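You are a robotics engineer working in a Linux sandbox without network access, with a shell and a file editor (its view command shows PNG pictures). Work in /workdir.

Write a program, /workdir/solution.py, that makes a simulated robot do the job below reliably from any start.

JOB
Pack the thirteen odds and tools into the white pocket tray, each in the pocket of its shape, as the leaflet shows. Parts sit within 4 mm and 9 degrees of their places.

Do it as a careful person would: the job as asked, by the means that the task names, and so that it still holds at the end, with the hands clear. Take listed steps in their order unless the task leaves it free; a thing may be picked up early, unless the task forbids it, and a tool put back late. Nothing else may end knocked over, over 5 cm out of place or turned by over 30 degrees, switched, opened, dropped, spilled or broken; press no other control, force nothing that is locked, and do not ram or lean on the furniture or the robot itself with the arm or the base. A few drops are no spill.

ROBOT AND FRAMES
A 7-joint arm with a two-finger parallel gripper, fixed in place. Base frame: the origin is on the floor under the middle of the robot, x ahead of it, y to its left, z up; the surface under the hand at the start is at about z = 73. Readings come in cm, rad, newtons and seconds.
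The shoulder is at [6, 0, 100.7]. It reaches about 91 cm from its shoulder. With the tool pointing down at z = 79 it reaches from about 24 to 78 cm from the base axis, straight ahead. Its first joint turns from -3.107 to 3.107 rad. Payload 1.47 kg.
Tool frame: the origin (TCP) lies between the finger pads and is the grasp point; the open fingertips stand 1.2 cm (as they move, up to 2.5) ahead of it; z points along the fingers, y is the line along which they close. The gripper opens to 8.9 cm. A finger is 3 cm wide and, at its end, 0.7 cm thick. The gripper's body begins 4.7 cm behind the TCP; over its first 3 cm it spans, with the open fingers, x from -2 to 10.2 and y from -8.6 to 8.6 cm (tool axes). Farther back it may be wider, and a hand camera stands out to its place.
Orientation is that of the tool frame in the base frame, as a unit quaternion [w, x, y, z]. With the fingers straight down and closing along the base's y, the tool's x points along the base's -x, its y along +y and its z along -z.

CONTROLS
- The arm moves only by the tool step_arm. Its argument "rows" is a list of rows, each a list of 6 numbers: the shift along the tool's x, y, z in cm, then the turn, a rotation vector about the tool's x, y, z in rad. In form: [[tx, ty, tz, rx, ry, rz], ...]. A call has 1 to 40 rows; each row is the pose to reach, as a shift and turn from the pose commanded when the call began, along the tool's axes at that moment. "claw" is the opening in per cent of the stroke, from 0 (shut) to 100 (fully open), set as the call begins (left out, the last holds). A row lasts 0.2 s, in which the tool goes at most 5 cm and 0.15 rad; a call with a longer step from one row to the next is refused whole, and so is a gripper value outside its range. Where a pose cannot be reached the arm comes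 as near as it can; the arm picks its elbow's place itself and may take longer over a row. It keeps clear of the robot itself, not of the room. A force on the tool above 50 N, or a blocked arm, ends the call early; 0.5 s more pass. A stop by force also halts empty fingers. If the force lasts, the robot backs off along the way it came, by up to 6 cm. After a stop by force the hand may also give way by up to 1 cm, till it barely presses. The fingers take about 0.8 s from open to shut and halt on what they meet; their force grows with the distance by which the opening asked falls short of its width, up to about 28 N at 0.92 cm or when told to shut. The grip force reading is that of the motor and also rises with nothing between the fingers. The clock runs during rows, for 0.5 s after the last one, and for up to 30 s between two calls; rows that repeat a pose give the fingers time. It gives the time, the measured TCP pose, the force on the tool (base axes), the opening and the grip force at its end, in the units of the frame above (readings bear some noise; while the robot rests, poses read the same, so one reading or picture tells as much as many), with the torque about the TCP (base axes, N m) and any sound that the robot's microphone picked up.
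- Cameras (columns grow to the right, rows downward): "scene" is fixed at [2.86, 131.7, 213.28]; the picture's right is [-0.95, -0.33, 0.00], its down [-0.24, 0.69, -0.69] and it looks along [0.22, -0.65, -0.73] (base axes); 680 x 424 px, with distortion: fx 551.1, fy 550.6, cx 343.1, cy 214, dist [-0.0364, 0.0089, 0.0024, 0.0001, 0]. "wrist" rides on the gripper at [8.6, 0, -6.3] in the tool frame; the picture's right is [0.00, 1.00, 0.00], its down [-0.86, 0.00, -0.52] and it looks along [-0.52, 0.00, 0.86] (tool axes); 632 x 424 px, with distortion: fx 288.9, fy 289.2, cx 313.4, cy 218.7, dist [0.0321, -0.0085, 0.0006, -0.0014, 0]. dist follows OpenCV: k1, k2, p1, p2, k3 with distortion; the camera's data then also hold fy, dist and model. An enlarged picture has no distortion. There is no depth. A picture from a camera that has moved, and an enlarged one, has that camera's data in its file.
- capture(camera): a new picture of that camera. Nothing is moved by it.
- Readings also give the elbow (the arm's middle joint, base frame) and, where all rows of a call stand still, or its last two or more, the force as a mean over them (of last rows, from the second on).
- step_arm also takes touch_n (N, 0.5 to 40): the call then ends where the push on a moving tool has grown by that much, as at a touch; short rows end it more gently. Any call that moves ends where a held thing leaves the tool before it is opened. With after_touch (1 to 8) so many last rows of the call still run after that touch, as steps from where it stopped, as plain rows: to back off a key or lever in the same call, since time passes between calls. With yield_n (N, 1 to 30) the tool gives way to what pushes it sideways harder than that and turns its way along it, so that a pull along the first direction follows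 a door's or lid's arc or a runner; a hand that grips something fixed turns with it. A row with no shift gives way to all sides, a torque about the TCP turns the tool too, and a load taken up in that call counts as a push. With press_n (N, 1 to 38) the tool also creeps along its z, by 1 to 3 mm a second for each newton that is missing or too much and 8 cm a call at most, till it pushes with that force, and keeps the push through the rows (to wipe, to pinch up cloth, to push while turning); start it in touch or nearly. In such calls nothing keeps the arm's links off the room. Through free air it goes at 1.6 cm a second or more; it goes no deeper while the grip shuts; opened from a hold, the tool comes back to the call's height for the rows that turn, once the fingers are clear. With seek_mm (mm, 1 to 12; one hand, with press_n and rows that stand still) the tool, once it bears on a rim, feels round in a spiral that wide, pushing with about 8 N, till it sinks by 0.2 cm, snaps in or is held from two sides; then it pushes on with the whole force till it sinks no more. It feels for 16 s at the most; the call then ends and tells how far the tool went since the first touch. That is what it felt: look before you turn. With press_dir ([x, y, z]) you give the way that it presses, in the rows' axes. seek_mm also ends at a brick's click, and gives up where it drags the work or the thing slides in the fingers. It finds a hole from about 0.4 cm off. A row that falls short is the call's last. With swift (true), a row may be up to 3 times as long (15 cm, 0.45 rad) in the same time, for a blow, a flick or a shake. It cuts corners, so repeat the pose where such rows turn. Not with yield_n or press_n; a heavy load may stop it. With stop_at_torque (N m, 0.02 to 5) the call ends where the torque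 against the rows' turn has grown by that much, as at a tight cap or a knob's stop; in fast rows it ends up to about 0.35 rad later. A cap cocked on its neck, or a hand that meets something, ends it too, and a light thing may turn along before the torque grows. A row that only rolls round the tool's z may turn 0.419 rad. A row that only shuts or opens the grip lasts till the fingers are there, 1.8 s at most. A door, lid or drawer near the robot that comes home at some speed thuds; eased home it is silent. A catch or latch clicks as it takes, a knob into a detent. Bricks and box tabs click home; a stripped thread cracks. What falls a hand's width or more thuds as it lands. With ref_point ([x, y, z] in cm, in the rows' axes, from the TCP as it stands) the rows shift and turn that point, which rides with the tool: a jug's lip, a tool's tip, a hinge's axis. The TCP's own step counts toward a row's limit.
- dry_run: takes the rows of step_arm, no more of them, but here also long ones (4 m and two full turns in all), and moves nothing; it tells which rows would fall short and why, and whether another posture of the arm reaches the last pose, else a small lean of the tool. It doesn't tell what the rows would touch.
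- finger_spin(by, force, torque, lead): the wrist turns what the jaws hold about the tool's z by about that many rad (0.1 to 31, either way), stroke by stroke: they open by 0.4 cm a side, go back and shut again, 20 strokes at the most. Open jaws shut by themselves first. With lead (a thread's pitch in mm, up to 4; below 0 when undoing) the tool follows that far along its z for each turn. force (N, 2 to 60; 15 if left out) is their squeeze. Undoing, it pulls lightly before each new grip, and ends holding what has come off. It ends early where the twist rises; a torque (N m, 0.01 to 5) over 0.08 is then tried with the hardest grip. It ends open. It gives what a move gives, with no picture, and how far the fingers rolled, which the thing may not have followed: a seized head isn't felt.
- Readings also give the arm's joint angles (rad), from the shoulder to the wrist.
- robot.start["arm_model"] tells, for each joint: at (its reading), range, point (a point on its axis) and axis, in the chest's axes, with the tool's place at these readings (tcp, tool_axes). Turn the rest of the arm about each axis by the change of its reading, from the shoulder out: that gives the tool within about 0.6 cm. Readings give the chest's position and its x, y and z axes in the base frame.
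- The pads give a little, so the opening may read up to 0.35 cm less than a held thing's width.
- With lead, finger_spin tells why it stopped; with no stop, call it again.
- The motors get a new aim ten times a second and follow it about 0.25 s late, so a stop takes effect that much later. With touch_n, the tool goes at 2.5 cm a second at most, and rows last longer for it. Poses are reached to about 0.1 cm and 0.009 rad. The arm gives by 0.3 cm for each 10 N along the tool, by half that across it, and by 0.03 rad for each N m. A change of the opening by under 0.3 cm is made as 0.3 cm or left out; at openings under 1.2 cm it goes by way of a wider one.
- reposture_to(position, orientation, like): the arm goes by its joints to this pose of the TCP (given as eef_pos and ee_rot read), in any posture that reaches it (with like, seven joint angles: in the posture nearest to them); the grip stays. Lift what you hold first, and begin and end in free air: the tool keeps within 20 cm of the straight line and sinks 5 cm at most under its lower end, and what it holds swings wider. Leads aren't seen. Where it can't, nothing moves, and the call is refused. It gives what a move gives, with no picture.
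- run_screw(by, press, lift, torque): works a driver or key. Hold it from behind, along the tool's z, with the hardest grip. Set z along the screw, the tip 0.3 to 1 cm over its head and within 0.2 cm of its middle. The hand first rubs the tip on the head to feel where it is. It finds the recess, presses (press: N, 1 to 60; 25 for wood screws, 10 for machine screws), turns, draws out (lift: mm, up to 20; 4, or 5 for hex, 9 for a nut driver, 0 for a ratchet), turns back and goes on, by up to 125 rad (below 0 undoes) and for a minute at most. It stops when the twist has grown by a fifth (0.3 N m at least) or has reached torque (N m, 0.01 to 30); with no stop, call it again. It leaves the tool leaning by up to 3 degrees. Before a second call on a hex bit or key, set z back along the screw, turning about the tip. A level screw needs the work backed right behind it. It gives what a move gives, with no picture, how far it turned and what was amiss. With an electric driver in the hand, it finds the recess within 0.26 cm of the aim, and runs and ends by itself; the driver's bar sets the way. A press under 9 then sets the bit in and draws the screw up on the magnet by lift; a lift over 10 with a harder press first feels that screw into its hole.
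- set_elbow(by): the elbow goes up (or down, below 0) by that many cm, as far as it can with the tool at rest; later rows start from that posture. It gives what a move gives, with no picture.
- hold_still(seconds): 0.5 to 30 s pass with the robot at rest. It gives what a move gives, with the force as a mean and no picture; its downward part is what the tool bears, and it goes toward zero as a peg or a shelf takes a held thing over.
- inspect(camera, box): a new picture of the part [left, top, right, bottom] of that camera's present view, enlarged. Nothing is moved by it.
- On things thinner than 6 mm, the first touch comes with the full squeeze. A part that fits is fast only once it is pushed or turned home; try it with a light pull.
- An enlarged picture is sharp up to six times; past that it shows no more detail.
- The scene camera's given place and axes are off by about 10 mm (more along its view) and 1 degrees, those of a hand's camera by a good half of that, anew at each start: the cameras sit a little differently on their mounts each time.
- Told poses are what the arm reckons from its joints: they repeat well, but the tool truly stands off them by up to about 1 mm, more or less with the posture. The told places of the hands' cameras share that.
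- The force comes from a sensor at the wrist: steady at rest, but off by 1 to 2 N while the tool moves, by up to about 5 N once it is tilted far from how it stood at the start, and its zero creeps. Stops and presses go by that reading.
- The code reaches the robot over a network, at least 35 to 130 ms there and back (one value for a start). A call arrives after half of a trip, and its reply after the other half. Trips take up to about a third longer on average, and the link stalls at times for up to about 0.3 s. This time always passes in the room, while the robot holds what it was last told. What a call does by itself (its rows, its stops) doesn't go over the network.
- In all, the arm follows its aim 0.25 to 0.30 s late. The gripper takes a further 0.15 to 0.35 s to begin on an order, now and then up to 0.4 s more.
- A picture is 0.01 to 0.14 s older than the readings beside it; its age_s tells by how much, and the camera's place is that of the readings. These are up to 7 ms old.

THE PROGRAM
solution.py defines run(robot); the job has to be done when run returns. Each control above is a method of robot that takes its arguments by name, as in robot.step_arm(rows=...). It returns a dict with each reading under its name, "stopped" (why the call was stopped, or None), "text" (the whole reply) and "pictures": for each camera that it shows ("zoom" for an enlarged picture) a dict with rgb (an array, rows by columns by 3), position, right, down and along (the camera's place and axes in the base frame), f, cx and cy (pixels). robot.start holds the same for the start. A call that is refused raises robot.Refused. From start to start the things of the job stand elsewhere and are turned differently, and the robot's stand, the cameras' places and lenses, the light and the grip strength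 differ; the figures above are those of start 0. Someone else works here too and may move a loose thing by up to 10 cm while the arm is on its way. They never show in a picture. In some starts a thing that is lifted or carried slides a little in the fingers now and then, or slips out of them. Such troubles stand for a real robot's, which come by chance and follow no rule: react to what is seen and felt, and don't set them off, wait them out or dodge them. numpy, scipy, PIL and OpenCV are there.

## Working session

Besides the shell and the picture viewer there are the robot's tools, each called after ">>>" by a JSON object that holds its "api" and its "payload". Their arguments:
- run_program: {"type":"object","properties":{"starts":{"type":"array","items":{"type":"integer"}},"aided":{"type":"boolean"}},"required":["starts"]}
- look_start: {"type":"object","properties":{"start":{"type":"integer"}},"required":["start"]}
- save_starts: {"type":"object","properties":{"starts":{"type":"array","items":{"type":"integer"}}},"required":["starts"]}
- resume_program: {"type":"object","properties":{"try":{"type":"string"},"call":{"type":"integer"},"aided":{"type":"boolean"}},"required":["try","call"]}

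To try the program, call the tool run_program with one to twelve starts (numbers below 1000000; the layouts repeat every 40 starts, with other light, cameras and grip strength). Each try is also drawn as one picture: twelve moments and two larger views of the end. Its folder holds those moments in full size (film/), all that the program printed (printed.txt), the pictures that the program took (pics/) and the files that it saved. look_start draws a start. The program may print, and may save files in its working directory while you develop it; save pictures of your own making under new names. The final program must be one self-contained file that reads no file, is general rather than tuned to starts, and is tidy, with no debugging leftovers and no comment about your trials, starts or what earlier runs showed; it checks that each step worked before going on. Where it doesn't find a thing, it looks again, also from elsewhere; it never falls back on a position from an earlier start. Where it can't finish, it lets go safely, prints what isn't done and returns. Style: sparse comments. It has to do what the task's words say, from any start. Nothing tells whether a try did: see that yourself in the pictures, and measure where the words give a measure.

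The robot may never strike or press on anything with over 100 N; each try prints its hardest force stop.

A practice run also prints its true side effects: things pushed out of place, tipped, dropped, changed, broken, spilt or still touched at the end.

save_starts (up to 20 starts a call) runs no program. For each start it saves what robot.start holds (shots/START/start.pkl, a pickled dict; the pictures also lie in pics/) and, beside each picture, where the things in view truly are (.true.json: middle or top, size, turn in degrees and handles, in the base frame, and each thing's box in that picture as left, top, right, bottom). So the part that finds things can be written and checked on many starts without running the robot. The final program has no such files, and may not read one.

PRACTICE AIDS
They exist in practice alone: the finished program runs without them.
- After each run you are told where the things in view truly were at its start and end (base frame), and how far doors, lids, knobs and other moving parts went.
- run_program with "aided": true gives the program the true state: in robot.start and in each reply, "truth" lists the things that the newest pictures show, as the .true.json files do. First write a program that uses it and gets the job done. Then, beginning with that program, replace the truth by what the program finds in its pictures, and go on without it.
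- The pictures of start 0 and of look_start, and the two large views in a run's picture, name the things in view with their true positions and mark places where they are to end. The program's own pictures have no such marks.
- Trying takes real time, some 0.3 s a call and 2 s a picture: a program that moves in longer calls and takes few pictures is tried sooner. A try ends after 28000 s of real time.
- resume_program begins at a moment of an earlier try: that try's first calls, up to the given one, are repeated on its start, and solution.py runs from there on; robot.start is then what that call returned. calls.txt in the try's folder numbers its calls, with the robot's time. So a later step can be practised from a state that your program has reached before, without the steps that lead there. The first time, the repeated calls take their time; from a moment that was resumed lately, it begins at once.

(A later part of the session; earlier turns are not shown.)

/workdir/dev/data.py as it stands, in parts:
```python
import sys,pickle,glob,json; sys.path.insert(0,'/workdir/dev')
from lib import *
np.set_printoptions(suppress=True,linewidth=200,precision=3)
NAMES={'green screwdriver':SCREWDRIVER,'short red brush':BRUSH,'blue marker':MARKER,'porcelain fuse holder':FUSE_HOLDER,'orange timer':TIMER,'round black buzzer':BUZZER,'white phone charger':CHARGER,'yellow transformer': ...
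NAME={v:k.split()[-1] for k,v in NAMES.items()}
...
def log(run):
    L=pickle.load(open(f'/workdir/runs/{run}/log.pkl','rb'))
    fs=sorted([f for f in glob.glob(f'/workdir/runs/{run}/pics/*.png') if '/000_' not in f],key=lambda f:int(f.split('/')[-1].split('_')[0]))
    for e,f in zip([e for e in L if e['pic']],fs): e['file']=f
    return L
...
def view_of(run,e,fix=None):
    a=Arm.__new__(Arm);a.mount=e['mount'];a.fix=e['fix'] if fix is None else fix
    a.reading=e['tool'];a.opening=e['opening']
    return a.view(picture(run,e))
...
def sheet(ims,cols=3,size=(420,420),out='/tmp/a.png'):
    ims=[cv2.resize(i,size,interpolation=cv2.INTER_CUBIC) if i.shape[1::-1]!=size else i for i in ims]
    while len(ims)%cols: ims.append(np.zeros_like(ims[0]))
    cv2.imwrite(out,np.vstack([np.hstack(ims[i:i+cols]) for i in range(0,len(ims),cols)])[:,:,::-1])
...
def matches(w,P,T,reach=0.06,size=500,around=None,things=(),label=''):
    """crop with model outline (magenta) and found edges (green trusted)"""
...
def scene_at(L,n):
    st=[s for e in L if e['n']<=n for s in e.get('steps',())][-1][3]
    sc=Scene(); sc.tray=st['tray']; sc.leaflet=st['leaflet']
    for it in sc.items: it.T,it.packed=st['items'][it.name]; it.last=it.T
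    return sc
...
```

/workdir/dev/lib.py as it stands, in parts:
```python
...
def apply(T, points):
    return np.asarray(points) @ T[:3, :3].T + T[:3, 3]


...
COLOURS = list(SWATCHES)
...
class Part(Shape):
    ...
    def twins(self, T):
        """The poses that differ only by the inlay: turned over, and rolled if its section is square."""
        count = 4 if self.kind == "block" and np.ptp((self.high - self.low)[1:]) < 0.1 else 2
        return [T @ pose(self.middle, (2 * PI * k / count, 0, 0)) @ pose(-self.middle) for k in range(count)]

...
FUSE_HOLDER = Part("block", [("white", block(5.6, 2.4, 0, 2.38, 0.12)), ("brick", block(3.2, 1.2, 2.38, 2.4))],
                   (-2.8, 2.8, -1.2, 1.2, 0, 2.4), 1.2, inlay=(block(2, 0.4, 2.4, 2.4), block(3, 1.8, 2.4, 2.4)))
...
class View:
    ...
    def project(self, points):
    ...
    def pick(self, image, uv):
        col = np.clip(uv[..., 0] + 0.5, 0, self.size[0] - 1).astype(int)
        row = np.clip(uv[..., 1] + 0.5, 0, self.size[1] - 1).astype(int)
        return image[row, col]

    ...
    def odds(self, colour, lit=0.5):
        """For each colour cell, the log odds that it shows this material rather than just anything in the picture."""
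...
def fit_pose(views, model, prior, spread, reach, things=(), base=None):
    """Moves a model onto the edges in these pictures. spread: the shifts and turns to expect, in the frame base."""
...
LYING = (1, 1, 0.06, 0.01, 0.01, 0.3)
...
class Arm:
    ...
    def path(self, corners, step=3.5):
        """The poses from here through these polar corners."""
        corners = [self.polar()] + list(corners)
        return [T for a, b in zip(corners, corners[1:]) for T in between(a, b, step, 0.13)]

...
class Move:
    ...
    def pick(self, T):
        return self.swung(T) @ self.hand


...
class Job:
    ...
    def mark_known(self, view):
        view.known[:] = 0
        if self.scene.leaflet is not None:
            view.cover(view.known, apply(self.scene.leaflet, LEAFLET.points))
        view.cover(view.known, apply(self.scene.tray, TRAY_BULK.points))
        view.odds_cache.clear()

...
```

View /tmp/a.png

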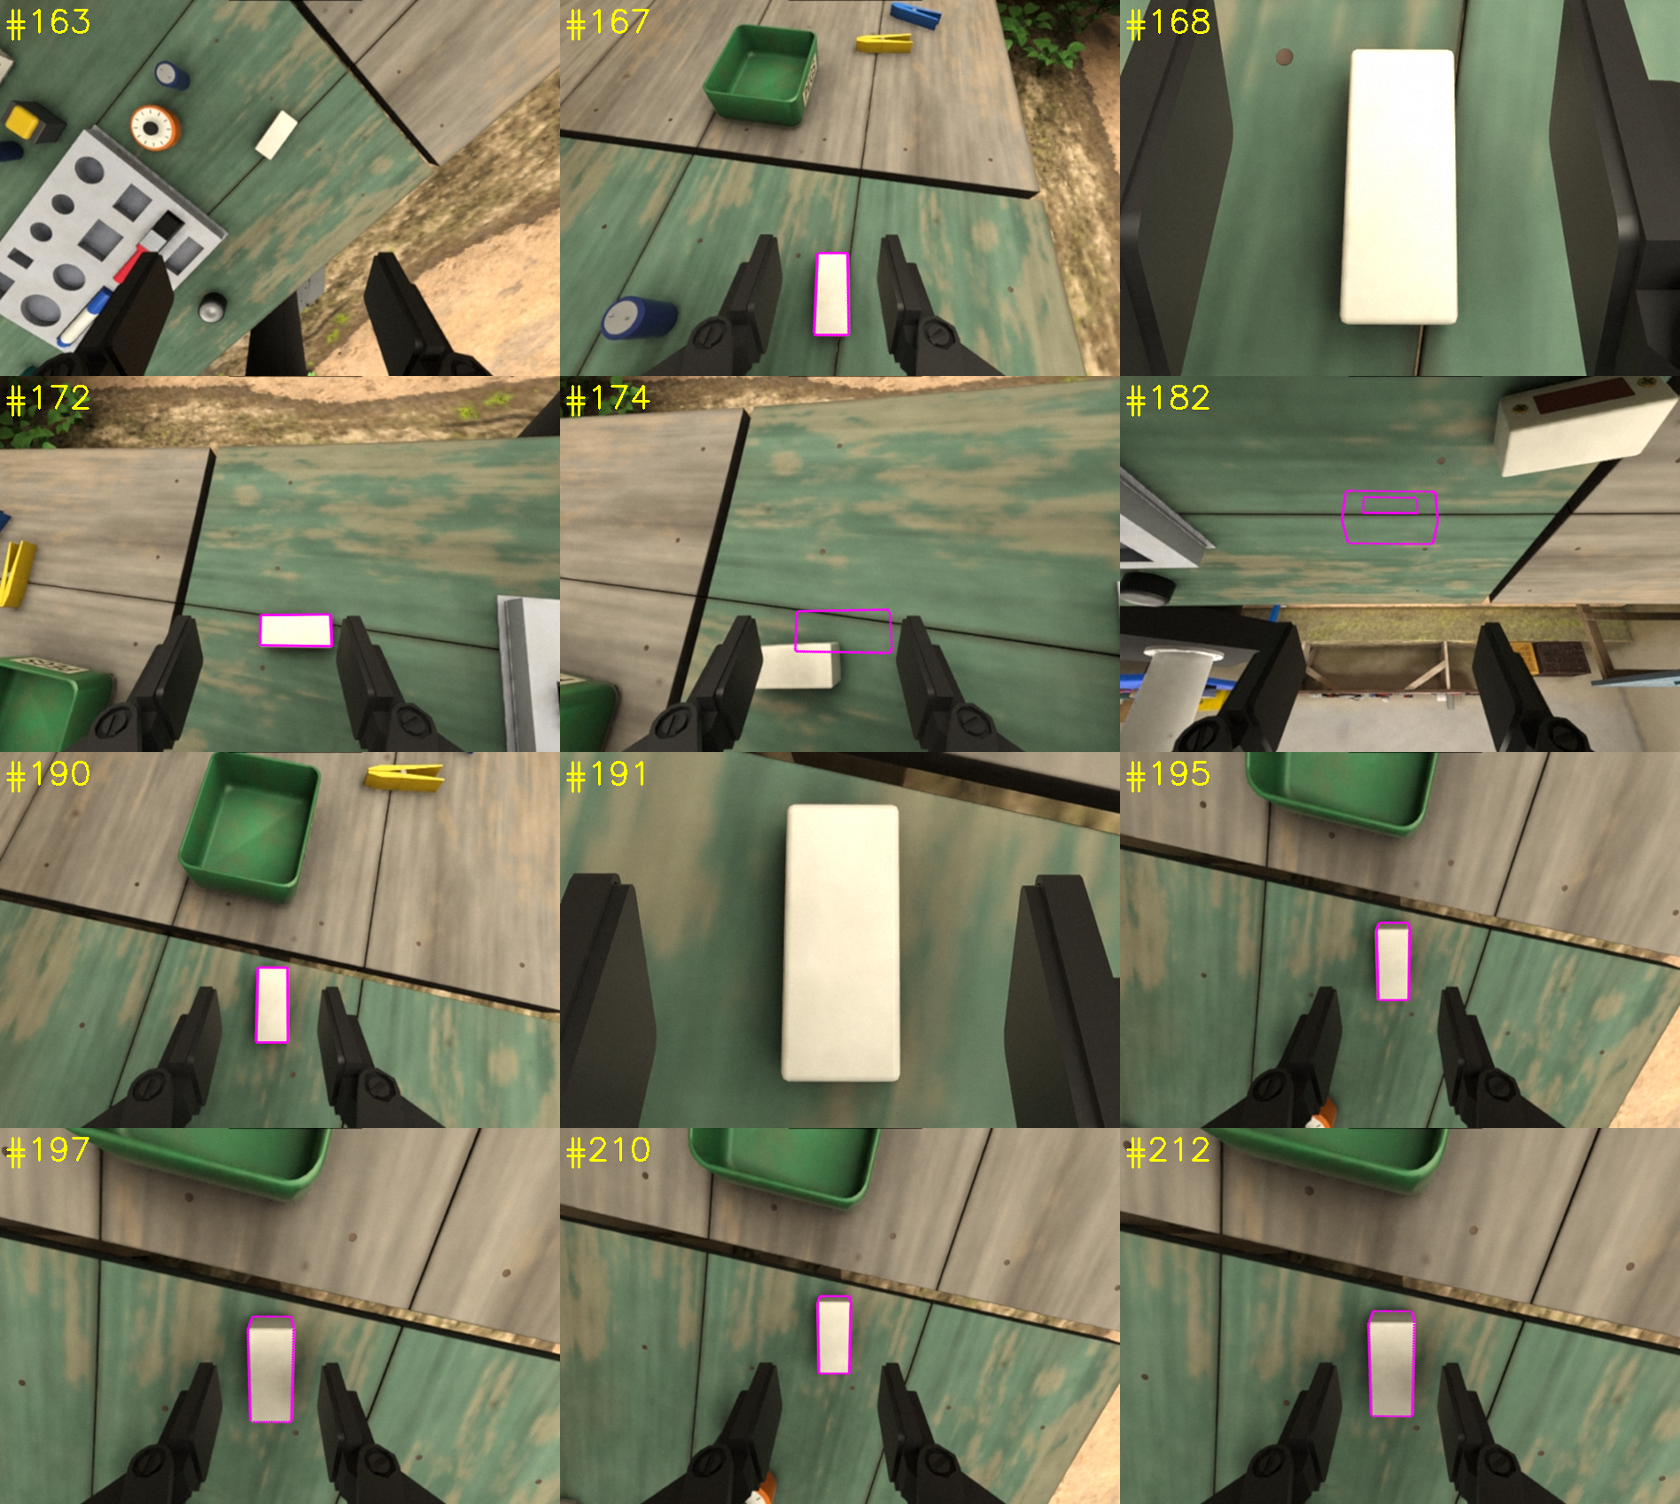

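```bash
cd /workdir && cat > dev/t_150.py <<'E'
import sys; sys.path.insert(0,'/workdir/dev')
from data import *
run='038_start150'
L=log(run); ims=[]; P=FUSE_HOLDER
for n in (195,197,212):
    e=[e for e in L if e['n']==n][0]
    v=view_of(run,e); sc=scene_at(L,n); j=Job.__new__(Job); j.scene=sc; j.mark_known(v)
    T=[s for s in e.get('steps',()) if s[0]=='refresh'][0][2]['items']['fuse holder'][0]
    f=fit_pose([v],P,T,LYING,0.4); print(n,f.support,f.seen,[round(fit_pose([v],P,Q,LYING,0.4).support,2) for Q in P.twins(T)])
    uv=v.project(apply(T,P.middle)+[0,0,1.2]); print('  rgb',v.pick(v.smooth,uv),[round(float(v.odds(COLOURS.index('white'),l)[v.pick(v.cells,uv)]),1) for l in (0,.5,1)])
    ims.append(matches(v,P,f.T,label=n))
sheet(ims,3,(500,500))
E
python dev/t_150.py
```

```text
195 0.7437161599293065 272 [0.74, 0.74, 0.74, 0.53]
  rgb [231.205 219.487 188.383] [-1.9, -1.5, -1.3]
197 0.24389709614625554 289 [0.24, 0.25, 0.25, 0.19]
  rgb [181.372 170.614 144.602] [-2.5, -2.6, -2.7]
212 0.3160952268158743 288 [0.32, 0.32, 0.31, 0.23]
  rgb [171.536 161.436 136.857] [-2.3, -2.4, -2.5]
```

View /tmp/a.png

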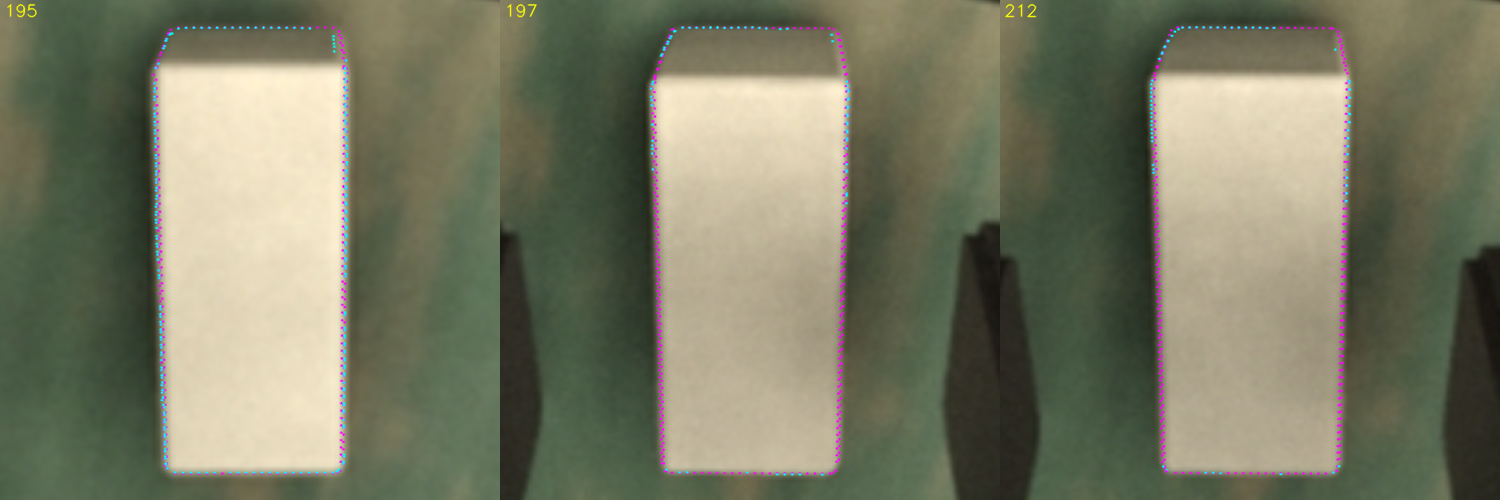

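```bash
cd /workdir && ls && ls src dev && cat build.sh && wc -l src/*.py && cat src/f_job.py
```

```text
build.sh
dev
pics
runs
shots
solution.py
src
start0
dev:
a.jpg
a.png
b.jpg
base.py
c.jpg
collect.py
data.py
drops.py
ed.py
ends.py
ends.txt
fit2.py
fitdims.py
fitted0.pkl
fix008.pkl
he0.pkl
judge.py
leaf.pkl
leaf.png
leaf2.png
lib.py
log_tail.py
mk.py
models.py
mont.py
palette.py
pics.py
run_tail.py
scene0.jpg
scene10.jpg
scene20.jpg
scene30.jpg
seq.py
sol_027.py
sol_035.py
strip.py
surveys.py
t.py
t_143.py
t_150.py
t_211.py
t_cal.py
t_cases.py
t_clutter.py
t_cover.py
t_ends.py
t_find.py
t_held.py
t_joints.py
t_lying.py
t_margin.py
t_marks.py
t_mem.py
t_pins.py
t_pins_data.py
t_plan.py
t_roll.py
t_roll2.py
t_seated.py
t_seated2.py
t_slide.py
t_tray.py
trayba.py
trayba2.py
views0.pkl
why.py
wrist0.jpg
wrist10.jpg
wrist20.jpg
wrist30.jpg
x_drop.py
x_release.py
x_resume.py
x_roll.py

src:
a_geom.py
b_colours.py
b_models.py
b_parts.py
c_vision.py
c_wtable.py
c_zfind.py
d_arm.py
e_plan.py
f_job.py
#!/bin/sh
cd /workdir && cat src/*.py > dev/lib.py
[ "$1" = sol ] && python dev/strip.py
[ "$1" = dev ] && cat dev/lib.py dev/log_tail.py dev/run_tail.py > solution.py
exit 0
   180 src/a_geom.py
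    49 src/b_colours.py
    54 src/b_models.py
   120 src/b_parts.py
   195 src/c_vision.py
   100 src/c_wtable.py
   193 src/c_zfind.py
   172 src/d_arm.py
   352 src/e_plan.py
   655 src/f_job.py
  2070 total


# ---------------------------------------------------------------- the job

TABLE_GUESS = 73.0
SEEN = 0.36
SURVEY = ((0, 41, 0), (0.35, 38, -0.4), (0.9, 42, -0.3), (0.5, 55, 0.15),
          (0, 57, 0.24), (-0.5, 55, 0.15), (-0.9, 42, -0.3), (-0.35, 38, -0.4))
SLIDES = ((0, 0), (0.5, 0), (1.1, 0), (0.4, 0.25), (0.4, -0.25), (0.4, 0.6), (0.4, -0.6))
NUDGES = ((0, 0), (0, 0), (0.14, 0), (-0.14, 0), (0, 0.12), (0, -0.12))


def trace(*a):
    pass


class Job:
    def __init__(self, robot):
        self.robot, self.arm, self.scene = robot, Arm(robot), Scene()
        self.held = self.grip = None
        self.sway = self.hunts = 0

    # ------------------------------------------------ getting about

    def load_points(self, opening):
        points = hand_points(round(opening, 1))
        if self.held is None:
            return points
        return np.vstack([points, apply(self.grip, self.held.part.surface[0][::2])])

    def above(self, tool, opening, level):
        """The tool raised till all that it bears is above this level."""
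        return shifted(tool, UP * max(0, level - apply(tool, self.load_points(opening))[:, 2].min()))

    def route(self, goal, opening):
        """Polar corners from here to the goal: up, across at a height that clears everything, and down."""
        scene, points = self.scene, self.load_points(max(opening, self.arm.opening))
        ends = self.arm.polar(), to_polar(goal)
        lowest = [apply(from_polar(end), points)[:, 2].min() - scene.table for end in ends]
        keep_low = self.held and all(item.T is not None for item in scene.items)
        best = None
        for height in (4.2, 6, 8.5, 11, 15)[0 if keep_low else 2:]:
            a, b = (end + np.eye(6)[2] * max(0, height - low) for end, low in zip(ends, lowest))
            for radius in (99, 56, 44):
                corners = [a] + [np.r_[end[0], radius, end[2:]] for end in (a, b) if end[1] > radius] + [b]
                poses = [T for p, q in zip(corners, corners[1:]) for T in between(p, q, 1.5, 0.12)]
                gap = min(min(scene.clearance(apply(T, points), self.held), 4 * strain(T)[0]) for T in poses)
                if any(scene.cluttered(apply(T, points)) for T in poses):
                    gap = min(gap, 0)
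                if best is None or gap > best[0] + 0.2:
                    best = gap, [a] + corners + [b, ends[1]]
                if gap > 1.3:
                    return best[1]
        return best[1]

    def travel(self, goal, opening=None):
        arm = self.arm
        if np.linalg.norm(goal[:2, 3] - arm.aim[:2, 3]) < 1.2 and angle_between(goal, arm.aim) < 0.1:
            guard = {"touch_n": 6} if self.held and goal[2, 3] < arm.aim[2, 3] else {}
            return arm.line(goal, opening=opening, **guard)
        for again in (False, True):
            if again and not self.unwind():
                break
            poses = arm.path(self.route(goal, opening or arm.opening))
            if arm.can_follow(poses):
                return arm.follow(poses, opening)
        return False

    def unwind(self):
        """Takes the arm up into free air and there into its plain posture."""
        arm = self.arm
        polar = arm.polar()
        high = np.array([polar[0], 40, self.scene.table + 35, 0, 0, 0])
        arm.rise(4)
        arm.follow(arm.path(self.route(from_polar(high + np.eye(6)[5] * np.clip(polar[5], -2, 2)), arm.opening)))
        return arm.tool[2, 3] > self.scene.table + 20 and arm.reposture(high)

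    def straighten(self):
        if self.arm.joints[5] < 0 or abs(self.arm.joints[4]) > 1.3:
            self.unwind()
        self.arm.raise_elbow()

    def station(self, bearing, radius, lean, height=32):
        return from_polar([bearing, radius, self.scene.table + height, 0, -CAMERA_PITCH - lean, 0])

    def station_over(self, T, height, aside=0, back=0):
        bearing, radius = to_polar(T)[:2]
        near = np.clip(radius, 34 + back, 60)
        return self.station(bearing + aside / near, near - back, max(-0.55, (radius - near) / 45 - 0.28), height)

    def look(self, box=None):
        view = self.arm.look(box)
        self.mark_known(view)
        return view

    def mark_known(self, view):
        view.known[:] = 0
        if self.scene.leaflet is not None:
            view.cover(view.known, apply(self.scene.leaflet, LEAFLET.points))
        view.cover(view.known, apply(self.scene.tray, TRAY_BULK.points))
        view.odds_cache.clear()

    def zoom(self, view, points):
        uv = view.project(points)
        half = np.clip(np.abs(uv - uv.mean(0)).max(0) + 15, view.size / 11, view.size / 2)
        middle = np.clip(uv.mean(0), half, view.size - half)
        return self.look([*(middle - half), *(middle + half)])

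    def look_twice(self, view):
        """This view and one from beside it, so that heights can be told."""
        arm, scene = self.arm, self.scene
        level = self.above(arm.aim, arm.opening, scene.table + 8.5)
        goals = [shifted(level, 8 * side * unit(arm.aim[:3, 1] * (1, 1, 0))) for side in (1, -1)]
        goal = min(goals, key=lambda T: scene.room_cost(T, arm.opening) + posture_cost(T)
                   + 0.01 * np.linalg.norm((T - scene.tray)[:2, 3]))
        poses = straight(arm.aim, level, 2) + straight(level, goal, 2)
        if scene.room_cost(goal, arm.opening) < np.inf and arm.can_follow(poses) and arm.follow(poses):
            return [view, self.look()]
        return [view]

    # ------------------------------------------------ the first look round

    def survey(self):
        arm, scene = self.arm, self.scene
        start = [View(picture) for picture in self.robot.start["pictures"].values()]
        scene.tray = upright(best_tray(find_tray(view, TABLE_GUESS) for view in start).T, TABLE_GUESS)
        high = arm.polar()
        high[1:3] = min(high[1], 45), max(high[2], scene.table + 31)
        arm.follow(arm.path([high]), STROKE, settle=0)
        views = self.look_round(to_polar(scene.tray)[0])
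        fit = best_tray(find_tray(view, scene.table) for view in views[::4])
        if fit.support < 0.5:
            views += self.look_round(-to_polar(scene.tray)[0])
            fit = best_tray(find_tray(view, scene.table) for view in views)
        if fit.support < 0.5:
            return False
        scene.tray = upright(fit.T, scene.table)
        close = self.calibrate(views)
        for view in views + close:
            view.pose = view.told @ arm.fix
            self.mark_known(view)
        scene.leaflet = find_leaflet(views, scene.tray)
        for view in views + close:
            self.mark_known(view)
        parts = dict.fromkeys(item.part for item in scene.items)
        self.assign([lead for part in parts for view in views for lead in self.scan(view, part)], scene.items)
        for view in close:
            self.refresh([view])
        rating, _, T = max((lead for view in views for lead in self.scan(view, AERIAL)),
                           key=lambda lead: lead[0], default=(0, None, None))
        scene.aerial = T if rating > SEEN - 0.04 else None
        trace('aerial', round(rating, 2), T is not None and T[:3, 3].round(1))
        for item in scene.items:
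            if item.T is None:
                self.hunt(item, fallen=False)
        scene.map_table(views)
        return True

    def look_round(self, bearing):
        views = []
        for turn, radius, lean in SURVEY:
            self.arm.follow(self.arm.path([to_polar(self.station(bearing + turn, radius, lean))]))
            if not views:
                self.arm.raise_elbow()
            views.append(self.arm.look())
        return views

    def calibrate(self, views):
        """Looks at the tray from four sides to learn how the camera really sits on the hand."""
        arm, scene = self.arm, self.scene
        for _ in range(3):
            bearing, radius = to_polar(scene.tray)[:2]
            close = []
            for twist, height, lean in ((-2.2, 14, 0), (-1.1, 18, 0.3), (1.1, 18, 0.3), (2.2, 14, 0)):
                T = from_polar([bearing, radius - 2, scene.table + height, 0, 0, twist]) @ pose(turn=(0, lean, 0))
                arm.follow(arm.path([to_polar(T)]))
                close.append(arm.look())
            sightings = []
            for view in views + close:
                fit = Fit(scene.tray)
                for reach in (1.2, 0.2):
                    fit = fit_pose([view], TRAY, fit.T, (2, 2, 2, 0.03, 0.03, 0.05), reach)
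                if fit.support > 0.6 and fit.seen > 180:
                    sightings.append((view, fit.T))
            if sum(view in close for view, _ in sightings) >= 3:
                arm.fix, scene.tray, left = calibrate(sightings, scene.tray)
                arm.mount = frame(*np.mean([inv(view.reading) @ view.told for view in close], 0)[:3].T)
                trace('calibrated', arm.fix[:3, 3].round(2), scene.tray[:3, 3].round(2), left.round(2))
                if np.sort(left)[-2] < 0.25:
                    break
            arm.follow(arm.path([to_polar(self.station(bearing, radius - 6, 0))]))
            views = [arm.look()]
            scene.tray = upright(find_tray(views[0], scene.table).T, scene.table)
        return close

    def scan(self, view, part, fallen=False):
        """Looks for the part all over the picture; gives leads as (rating, part, pose)."""
        scene, tumbles = self.scene, UPRIGHT + part.tumbles() * fallen
        centre = view.on_level([view.centre], scene.table)[0]
        fits = search(view, part, scene.table, centre, 42, scene.things() + [(TRAY_BULK, scene.tray)], tumbles)
        if fallen:
            fits += [fit for fit in search_tray(view, part, scene.tray, scene.things())
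                     if scene.over_tray(apply(fit.T, part.middle), 3)]
        return [(fit.rating * min(1, fit.visible + 0.2), part, fit.T) for fit in fits]

    def assign(self, leads, items, least=SEEN):
        """Gives the best leads to those of the items that are lost."""
        scene = self.scene
        for rating, part, T in sorted(leads, key=lambda lead: -lead[0]):
            middle = apply(T, part.middle)
            item = next((item for item in items if item.part is part and item.T is None), None)
            if (item and np.linalg.norm(middle - scene.tray[:3, 3]) < 62
                    and rating > least + 0.25 * sum(np.linalg.norm(middle - lead) < 2 for lead in item.false_leads)
                    and all(shape.distance(apply(inv(P), middle[None]))[0] > 0.6 for shape, P in scene.things())):
                item.put(T, rating > 0.6)
                trace('found', item.name, round(rating, 2), middle.round(1), T[2, :3].round(1))

    # ------------------------------------------------ keeping track

    def sight_tray(self, views):
        """Brings the tray's pose up to date. None if too little of it shows, False if it isn't where it was."""
        scene = self.scene
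        fit = fit_pose(views, TRAY, scene.tray, (0.5, 0.5, 0.08, 0.004, 0.004, 0.05), 0.35, scene.things())
        if fit.seen < 60:
            return None
        if fit.support < 0.5:
            trace('tray lost', round(fit.support, 2), fit.seen)
            return False
        scene.move_tray(upright(fit.T, scene.table))
        return fit

    def regain_tray(self):
        scene = self.scene
        for aside, back in ((0, 0), (12, 6), (-12, 6)):
            self.travel(self.station_over(scene.tray, 24, aside, back))
            view = self.arm.look()
            if self.held:
                view.cover(view.blind, apply(view.tool @ self.grip, self.held.part.points))
            fit = find_tray(view, scene.table, scene.load())
            trace('tray again', round(fit.support, 2), fit.seen, (fit.T - scene.tray)[:3, 3].round(1))
            if fit.support > 0.5:
                scene.move_tray(upright(fit.T, scene.table))
                return True
        return False

    def sight(self, views, item, thorough):
        """The best fit of the item where it should be, or else near there; None if it can't be seen from here."""
        scene, part, view = self.scene, item.part, views[0]
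        things = scene.things(item) + [(TRAY_BULK, scene.tray)]
        mask = masked(view, things, apply(item.T, part.middle))
        if judge(view, part, Fit(item.T), mask).visible < 0.5:
            return None
        plain = [view.without(TRAY.rims(scene.tray)) for view in views] if scene.near_tray(item) else views
        fit = (fit_in_depth(plain, part, item.T, things) if len(views) > 1
               else fit_pose(plain, part, item.T, LYING, 0.4, things))
        fit.rating = max(judge(view, part, fit, mask).rating, 0.8 * fit.support * item.sure)
        if fit.rating > SEEN + 0.1:
            return fit
        fits = search(view, part, scene.table, item.T[:3, 3], 15, things, UPRIGHT + part.tumbles() * thorough)
        if len(views) > 1:
            leads = sorted(search_tray(view, part, scene.tray, scene.things(item)), key=lambda lead: -lead.rating)
            fits += [judge(view, part, fit_in_depth(plain, part, lead.T, things), mask) for lead in leads[:2]]
        return max([fit] + fits, key=lambda fit: fit.rating)

    def refresh(self, views, first=None):
        """Checks the tray and the loose parts near the hand; the first counts as lost if it isn't there."""
        scene = self.scene
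        if self.sight_tray(views) is False:
            self.regain_tray()
            return False
        for item in sorted(scene.items, key=lambda item: item is not first):
            if item.T is None or item.packed or item is self.held:
                continue
            if item is not first and np.linalg.norm((item.T - views[0].tool)[:2, 3]) > 24:
< truncated lines 388-467 >
... move', item.name, item.T[:3, 3].round(1), item.T[2, :3].round(2)) if not move else 0
                return move

    def close_in(self, item):
        """Brings the open fingers just over the part, as often as it takes; returns the move that then holds."""
        scene, part = self.scene, item.part
        move, low, stuck = None, False, False
        for _ in range(10):
            move, planned = move or self.choose(item), item.T
            top = apply(planned, part.points)[:, 2].max()
            if move:
                level = top + 0.8 if low else max(top + 2, scene.table + 8.5)
                arrived = self.travel(self.above(move.pick(planned), move.opening, level), move.opening)
            elif stuck:
                if not (part is BRUSH and item.T[2, 2] < 0.7 and self.drag(item, tipping=True)):
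                    self.drag(item, tipping=False)
                return None
            else:
                arrived, low, stuck = self.travel(self.station_over(planned, 14), STROKE), False, True
            if not arrived:
                move, low = None, False
                continue
            views = [self.look()]
            if not low and scene.near_tray(item):
                views = self.look_twice(views[0])
            if not self.refresh(views, item):
                move, low = None, False
            elif item.T is None or len(views) > 1 and self.accept(item, views[-1]):
                return None
            elif np.linalg.norm((item.T - planned)[:3, 3]) > 4:
                move, low, stuck = None, False, False
            elif (self.look_closely(item, views[-1]) or move is None
                  or np.linalg.norm((item.T - planned)[:3, 3]) > 1 or angle_between(item.T, planned) > 0.15
                  or not low and self.note_roll(item, views[0])):
                move, low = None, False
            elif item.roll and not scene.near_tray(item) and self.drag(item, tipping=True):
                return None
            elif scene.pick_cost(item, item.T, move)[0] == np.inf:
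                move, low = None, True
            elif low:
                return move
            else:
                low = True
        return None

    def note_roll(self, item, view):
        """Reads whether the screwdriver has rolled, unless that can't be put right; True if this is news."""
        before = item.roll
        item.roll = read_roll(view, item.T) if item.part is SCREWDRIVER and item.times_rolled < 8 else 0
        item.times_rolled += item.roll != 0
        return bool(item.roll) != bool(before)

    def drag(self, item, tipping):
        """Draws the part a little way, or tips it over, with the shut fingertips; False if there is no way to."""
        arm = self.arm
        for tool, way in self.scene.drags(item, arm.aim, tipping)[:6]:
            if self.travel(shifted(tool, 2 * UP), 0):
                trace('drag', item.name, way.round(1))
                arm.line(shifted(tool, -0.8 * UP), step=0.3, touch_n=3)
                arm.line(shifted(arm.aim, way), step=0.25, press_n=4, press_dir=(-arm.aim[2, :3]).tolist(), touch_n=15)
                arm.rise(7)
                item.T, item.roll = None, 0
                return True
        return False

    def take(self, item, move):
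        """Goes down and grips; True if the fingers then hold the part."""
        arm = self.arm
        pick = move.pick(item.T)
        arm.line(shifted(pick, UP * (arm.aim - pick)[2, 3]), settle=0)
        down = arm.line(pick, step=0.4, touch_n=5)
        if not down and (arm.tool - pick)[2, 3] < 0.5:
            down = arm.rise(0.15)
        trace('down', down, (arm.tool - pick)[:3, 3].round(2))
        if down:
            arm.slipped_at = None
            arm.grip(0)
            trace('gripped', arm.opening, move.width)
            least = min(move.width, np.ptp(item.part.body, axis=1) @ np.abs(move.hand[:3, 1]))
            if least - 0.55 < arm.opening < move.width + 0.4:
                move.width = min(move.width, arm.opening + 0.2)
                self.sight_grip(self.look(), item, move)
                return True
            arm.grip(move.opening)
        self.back_off(item)
        return False

    def sight_grip(self, view, item, move):
        """Notes how the part sits in the fingers, which have centred it and turned it into line."""
        part, pads = item.part, pad_frame(view.tool, move.width)
        T = view.tool @ inv(move.hand)
        off = apply(move.swung(item.T), part.middle) - apply(T, part.middle)
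        T = shifted(T, off - pads[:3, 1] * (off @ pads[:3, 1]))
        turn, lean = np.abs(move.skew)
        spread = (0.08 + 0.3 * turn + lean, 0.03, 0.04 + lean, 0.004, 0.005 + 0.2 * lean, 0.005)
        fit = fit_pose([view], part, T, spread, 0.2 + 0.3 * turn + lean, base=pads)
        trace('in hand', round(fit.support, 2), fit.seen, (fit.T - T)[:3, 3].round(2), turn_of(fit.T @ inv(T)).round(3))
        self.held, self.grip = item, inv(view.tool) @ (fit.T if fit.support > 0.4 else T)
        self.sway = np.linalg.norm(view.tool[:2, 2])

    def back_off(self, item):
        level = max(apply(item.T, item.part.points)[:, 2].max() + 1.5, self.scene.table + 8.5)
        self.arm.line(self.above(self.arm.aim, self.arm.opening, level), step=1.2)

    # ------------------------------------------------ setting it down

    def holds(self, move):
        return self.arm.opening > move.width - 0.7 and self.arm.slipped_at is None

    def sight_held(self, view):
        """Checks whether the part has sunk in the fingers, or swung round the pads."""
        part, T, pads = self.held.part, view.tool @ self.grip, pad_frame(view.tool, self.arm.opening)
        aside = 0.03 + 0.3 * (self.sway + np.linalg.norm(view.tool[:2, 2]))
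        best = fit_pose([view], part, T, (0.03, 0.02, 0.02, 0.003, 0.005, 0.003), 0.1).support
        trace('held', round(best, 2))
        for drop, pitch in SLIDES:
            if best > (0.42 if pitch else 0.75):
                break
            guess = pads @ pose((0, 0, -drop), (0, pitch, 0)) @ inv(pads) @ T
            spread = (aside + 0.2, 0.015, 0.4, 0.003, 0.12, 0.003) if pitch else (aside, 0.015, 0.4, 0.003, 0.015, 0.003)
            fit = fit_pose([view], part, guess, spread, 0.3, base=pads)
            sunk = (apply(T, part.middle) - apply(fit.T, part.middle))[2]
            if fit.support > best + 0.25 or fit.support > best + 0.1 and sunk > 0.12 and not pitch:
                best, self.grip = fit.support, inv(view.tool) @ fit.T
                trace('  slid', round(best, 2), (apply(inv(pads) @ fit.T, part.middle) - apply(inv(pads) @ T, part.middle)).round(2), turn_of(inv(pads) @ fit.T @ inv(T) @ pads).round(3))
        self.held.T = self.held.last = view.tool @ self.grip

    def deliver(self, item, move):
        """Carries the part over its target, lines it up by sight and lowers it; True if it went down all the way."""
        arm, scene = self.arm, self.scene
        floor = scene.table + TRAY_TOP if move.home else apply(move.target, item.part.points)[:, 2].min()
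        nudges, gap = list(NUDGES), 2.0 if all(other.T is not None for other in scene.items) else 6.0
        goal = scene.target(move) @ inv(self.grip)
        for _ in range(14):
            arrived = self.travel(self.above(goal, move.width, floor + gap))
            if not self.holds(move) or not nudges or arm.stopped:
                return False
            view = self.look()
            self.sight_held(view)
            tray = self.sight_tray([view])
            if move.home and not tray:
                if not self.regain_tray():
                    return False
                goal, gap = scene.target(move) @ inv(self.grip), 2.0
                continue
            target = tray.T @ move.target if move.home else move.target
            goal = target @ inv(self.grip)
            raised = scene.headroom(goal, move.width, move.home)
            if posture_cost(goal) + scene.place_cost(item, goal, move, 0.2) == np.inf:
                trace('no room', round(raised, 2))
                return False
            miss = np.linalg.norm(apply(target - item.T, item.part.points)[:, :2], axis=1).max()
            trace('line up', round(miss, 2), round(tray.support, 2) if tray else tray)
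            if not arrived or miss > 0.3 or gap > 1:
                gap = 0.5 if miss < 1.5 else 2.0
                continue
            end = shifted(goal, np.r_[(goal[:2, :2] @ nudges.pop(0)), raised])
            arm.line(self.above(end, move.width, floor + 0.4), settle=1)
            arm.line(end, step=0.14, touch_n=4)
            short = (arm.tool - end)[2, 3]
            trace('lowered', round(short, 2), bool(arm.stopped), 'to seat', round(raised, 2), (arm.tool - end)[:2, 3].round(2))
            item.T = item.last = arm.tool @ self.grip
            entered = item.part.depth - raised - short
            if not move.home or entered > (0.2 if short < 0.35 else 0.45 * item.part.depth):
                return self.holds(move)
        return False

    def set_down(self, item, move, origin):
        """Puts a part that can't be delivered back where it lay, or failing that straight down."""
        arm = self.arm
        if not self.deliver(item, Move(move.hand, move.width, move.skew, origin)) and self.holds(move):
            below = shifted(arm.aim, np.r_[(origin @ move.hand - arm.aim)[:2, 3], -99])
            goal = self.above(below, move.width, self.scene.table)
            self.travel(shifted(goal, 4 * UP))
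            arm.line(shifted(arm.aim, UP * (goal - arm.aim)[2, 3]), step=0.3, touch_n=3)
            item.T = item.last = arm.tool @ self.grip

    def accept(self, item, view):
        """Counts the part as packed if it lies in its pocket, the right way round."""
        scene = self.scene
        if scene.is_home(item):
            self.look_closely(item, view)
        item.packed = scene.is_home(item)
        if item.packed:
            item.T = item.last = scene.seat(item)
        return item.packed

    def seated(self, views, item):
        """Whether the pictures show the part home in its pocket; if not, notes where it is."""
        scene, part = self.scene, item.part
        seat, things = scene.seat(item), scene.things(item) + [(TRAY_BULK, scene.tray)]

        def rated(prior, spread, reach):
            fit = fit_pose(views, part, prior, spread, reach, things)
            middle, floor = apply(fit.T, part.middle), scene.table + TRAY_TOP
            best = max(judge(view, part, fit, masked(view, things, middle), floor).rating for view in views)
            return best, settle(part, fit.T)

        rating, T = rated(seat, SEATED, 0.25)
        trace('seated', item.name, round(rating, 2), (T - seat)[:3, 3].round(2))
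        for lift in (0, 0.5, 1) if rating < 0.5 else ():
            other = rated(shifted(seat, lift * part.depth * UP), ASKEW, 0.5)
            if other[0] > max(rating + 0.1, 0.48):
                rating, T = other
                trace('  askew', round(rating, 2), (T - seat)[:3, 3].round(2), turn_of(inv(seat) @ T).round(2))
        item.T = item.last = T
        if rating > 0.4:
            return self.accept(item, views[-1])
        item.T, item.packed = None, False
        return False

    def check(self, item):
        views = self.look_twice(self.look())
        if self.sight_tray(views) is False and self.regain_tray():
            views = self.look_twice(self.look())
        return self.seated(views, item)

    def carry(self, item, move):
        """Takes the part to its target, lets go, and sees what became of it."""
        arm, origin = self.arm, move.swung(item.T)
        delivered = self.deliver(item, move)
        if not delivered and self.holds(move):
            item.failed_picks.append(origin @ move.hand)
            self.set_down(item, move, origin)
        slipped = not self.holds(move)
        self.held = None
        if slipped:
            trace('slipped', item.name)
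            item.T = item.last = (arm.tool if arm.slipped_at is None else arm.slipped_at) @ self.grip
        if slipped or origin[2, 2] < 0.9:
            item.doubt()
        arm.grip(move.width + 1.0)
        self.back_off(item)
        if move.home and (delivered or np.linalg.norm((item.T - self.scene.target(move))[:2, 3]) < 2):
            self.check(item)
        elif slipped:
            item.T = None

    def pack(self, item):
        vain_hunts = 0
        for _ in range(14):
            if item.packed or vain_hunts == 2:
                return
            self.straighten()
            if item.T is None and not self.hunt(item):
                vain_hunts += 1
            elif move := self.close_in(item):
                if self.take(item, move):
                    self.carry(item, move)
                else:
                    item.failed_picks.append(move.pick(item.T))

    def inspect(self):
        """Looks over the packed tray once more."""
        self.straighten()
        for _ in range(2):
            views = []
            for aside in (-6, 6):
                self.travel(self.station_over(self.scene.tray, 18, aside), STROKE)
                views.append(self.look())
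            if self.sight_tray(views) or not self.regain_tray():
                break
        for item in self.scene.items:
            if item.packed:
                self.seated(views, item)

    def let_go(self):
        """Sets down whatever the fingers hold, straight below them, and lifts the hand clear."""
        arm, item = self.arm, self.held
        if item:
            goal = self.above(shifted(arm.aim, -99 * UP), arm.opening, self.scene.table)
            arm.line(goal, step=0.3, touch_n=3)
            arm.grip(min(arm.opening + 1.2, STROKE))
            item.T, item.last, self.held = None, arm.tool @ self.grip, None
        arm.line(self.above(arm.aim, arm.opening, self.scene.table + 12), step=1.2)

    def attempt(self, step, *items):
        """Runs a step; if it breaks off, says why and leaves the hand empty and clear."""
        try:
            return step(*items)
        except (self.robot.Refused, ArithmeticError, LookupError, TypeError, ValueError) as error:
            trace('BROKE', __import__('traceback').format_exc())
            print(f"Broke off: {step.__name__}", *(item.name for item in items), f"({error})")
            if self.scene.tray is not None:
                self.let_go()

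    def run(self):
        items = self.scene.items
        if not (self.attempt(self.survey) or self.attempt(self.survey)):
            print("Not done: the tray isn't to be found.")
            return
        for _ in range(3):
            for item in items:
                self.attempt(self.pack, item)
            self.attempt(self.inspect)
            if all(item.packed for item in items):
                return
        print("Not done:", ", ".join(item.name for item in items if not item.packed))


def run(robot):
    Job(robot).run()
```

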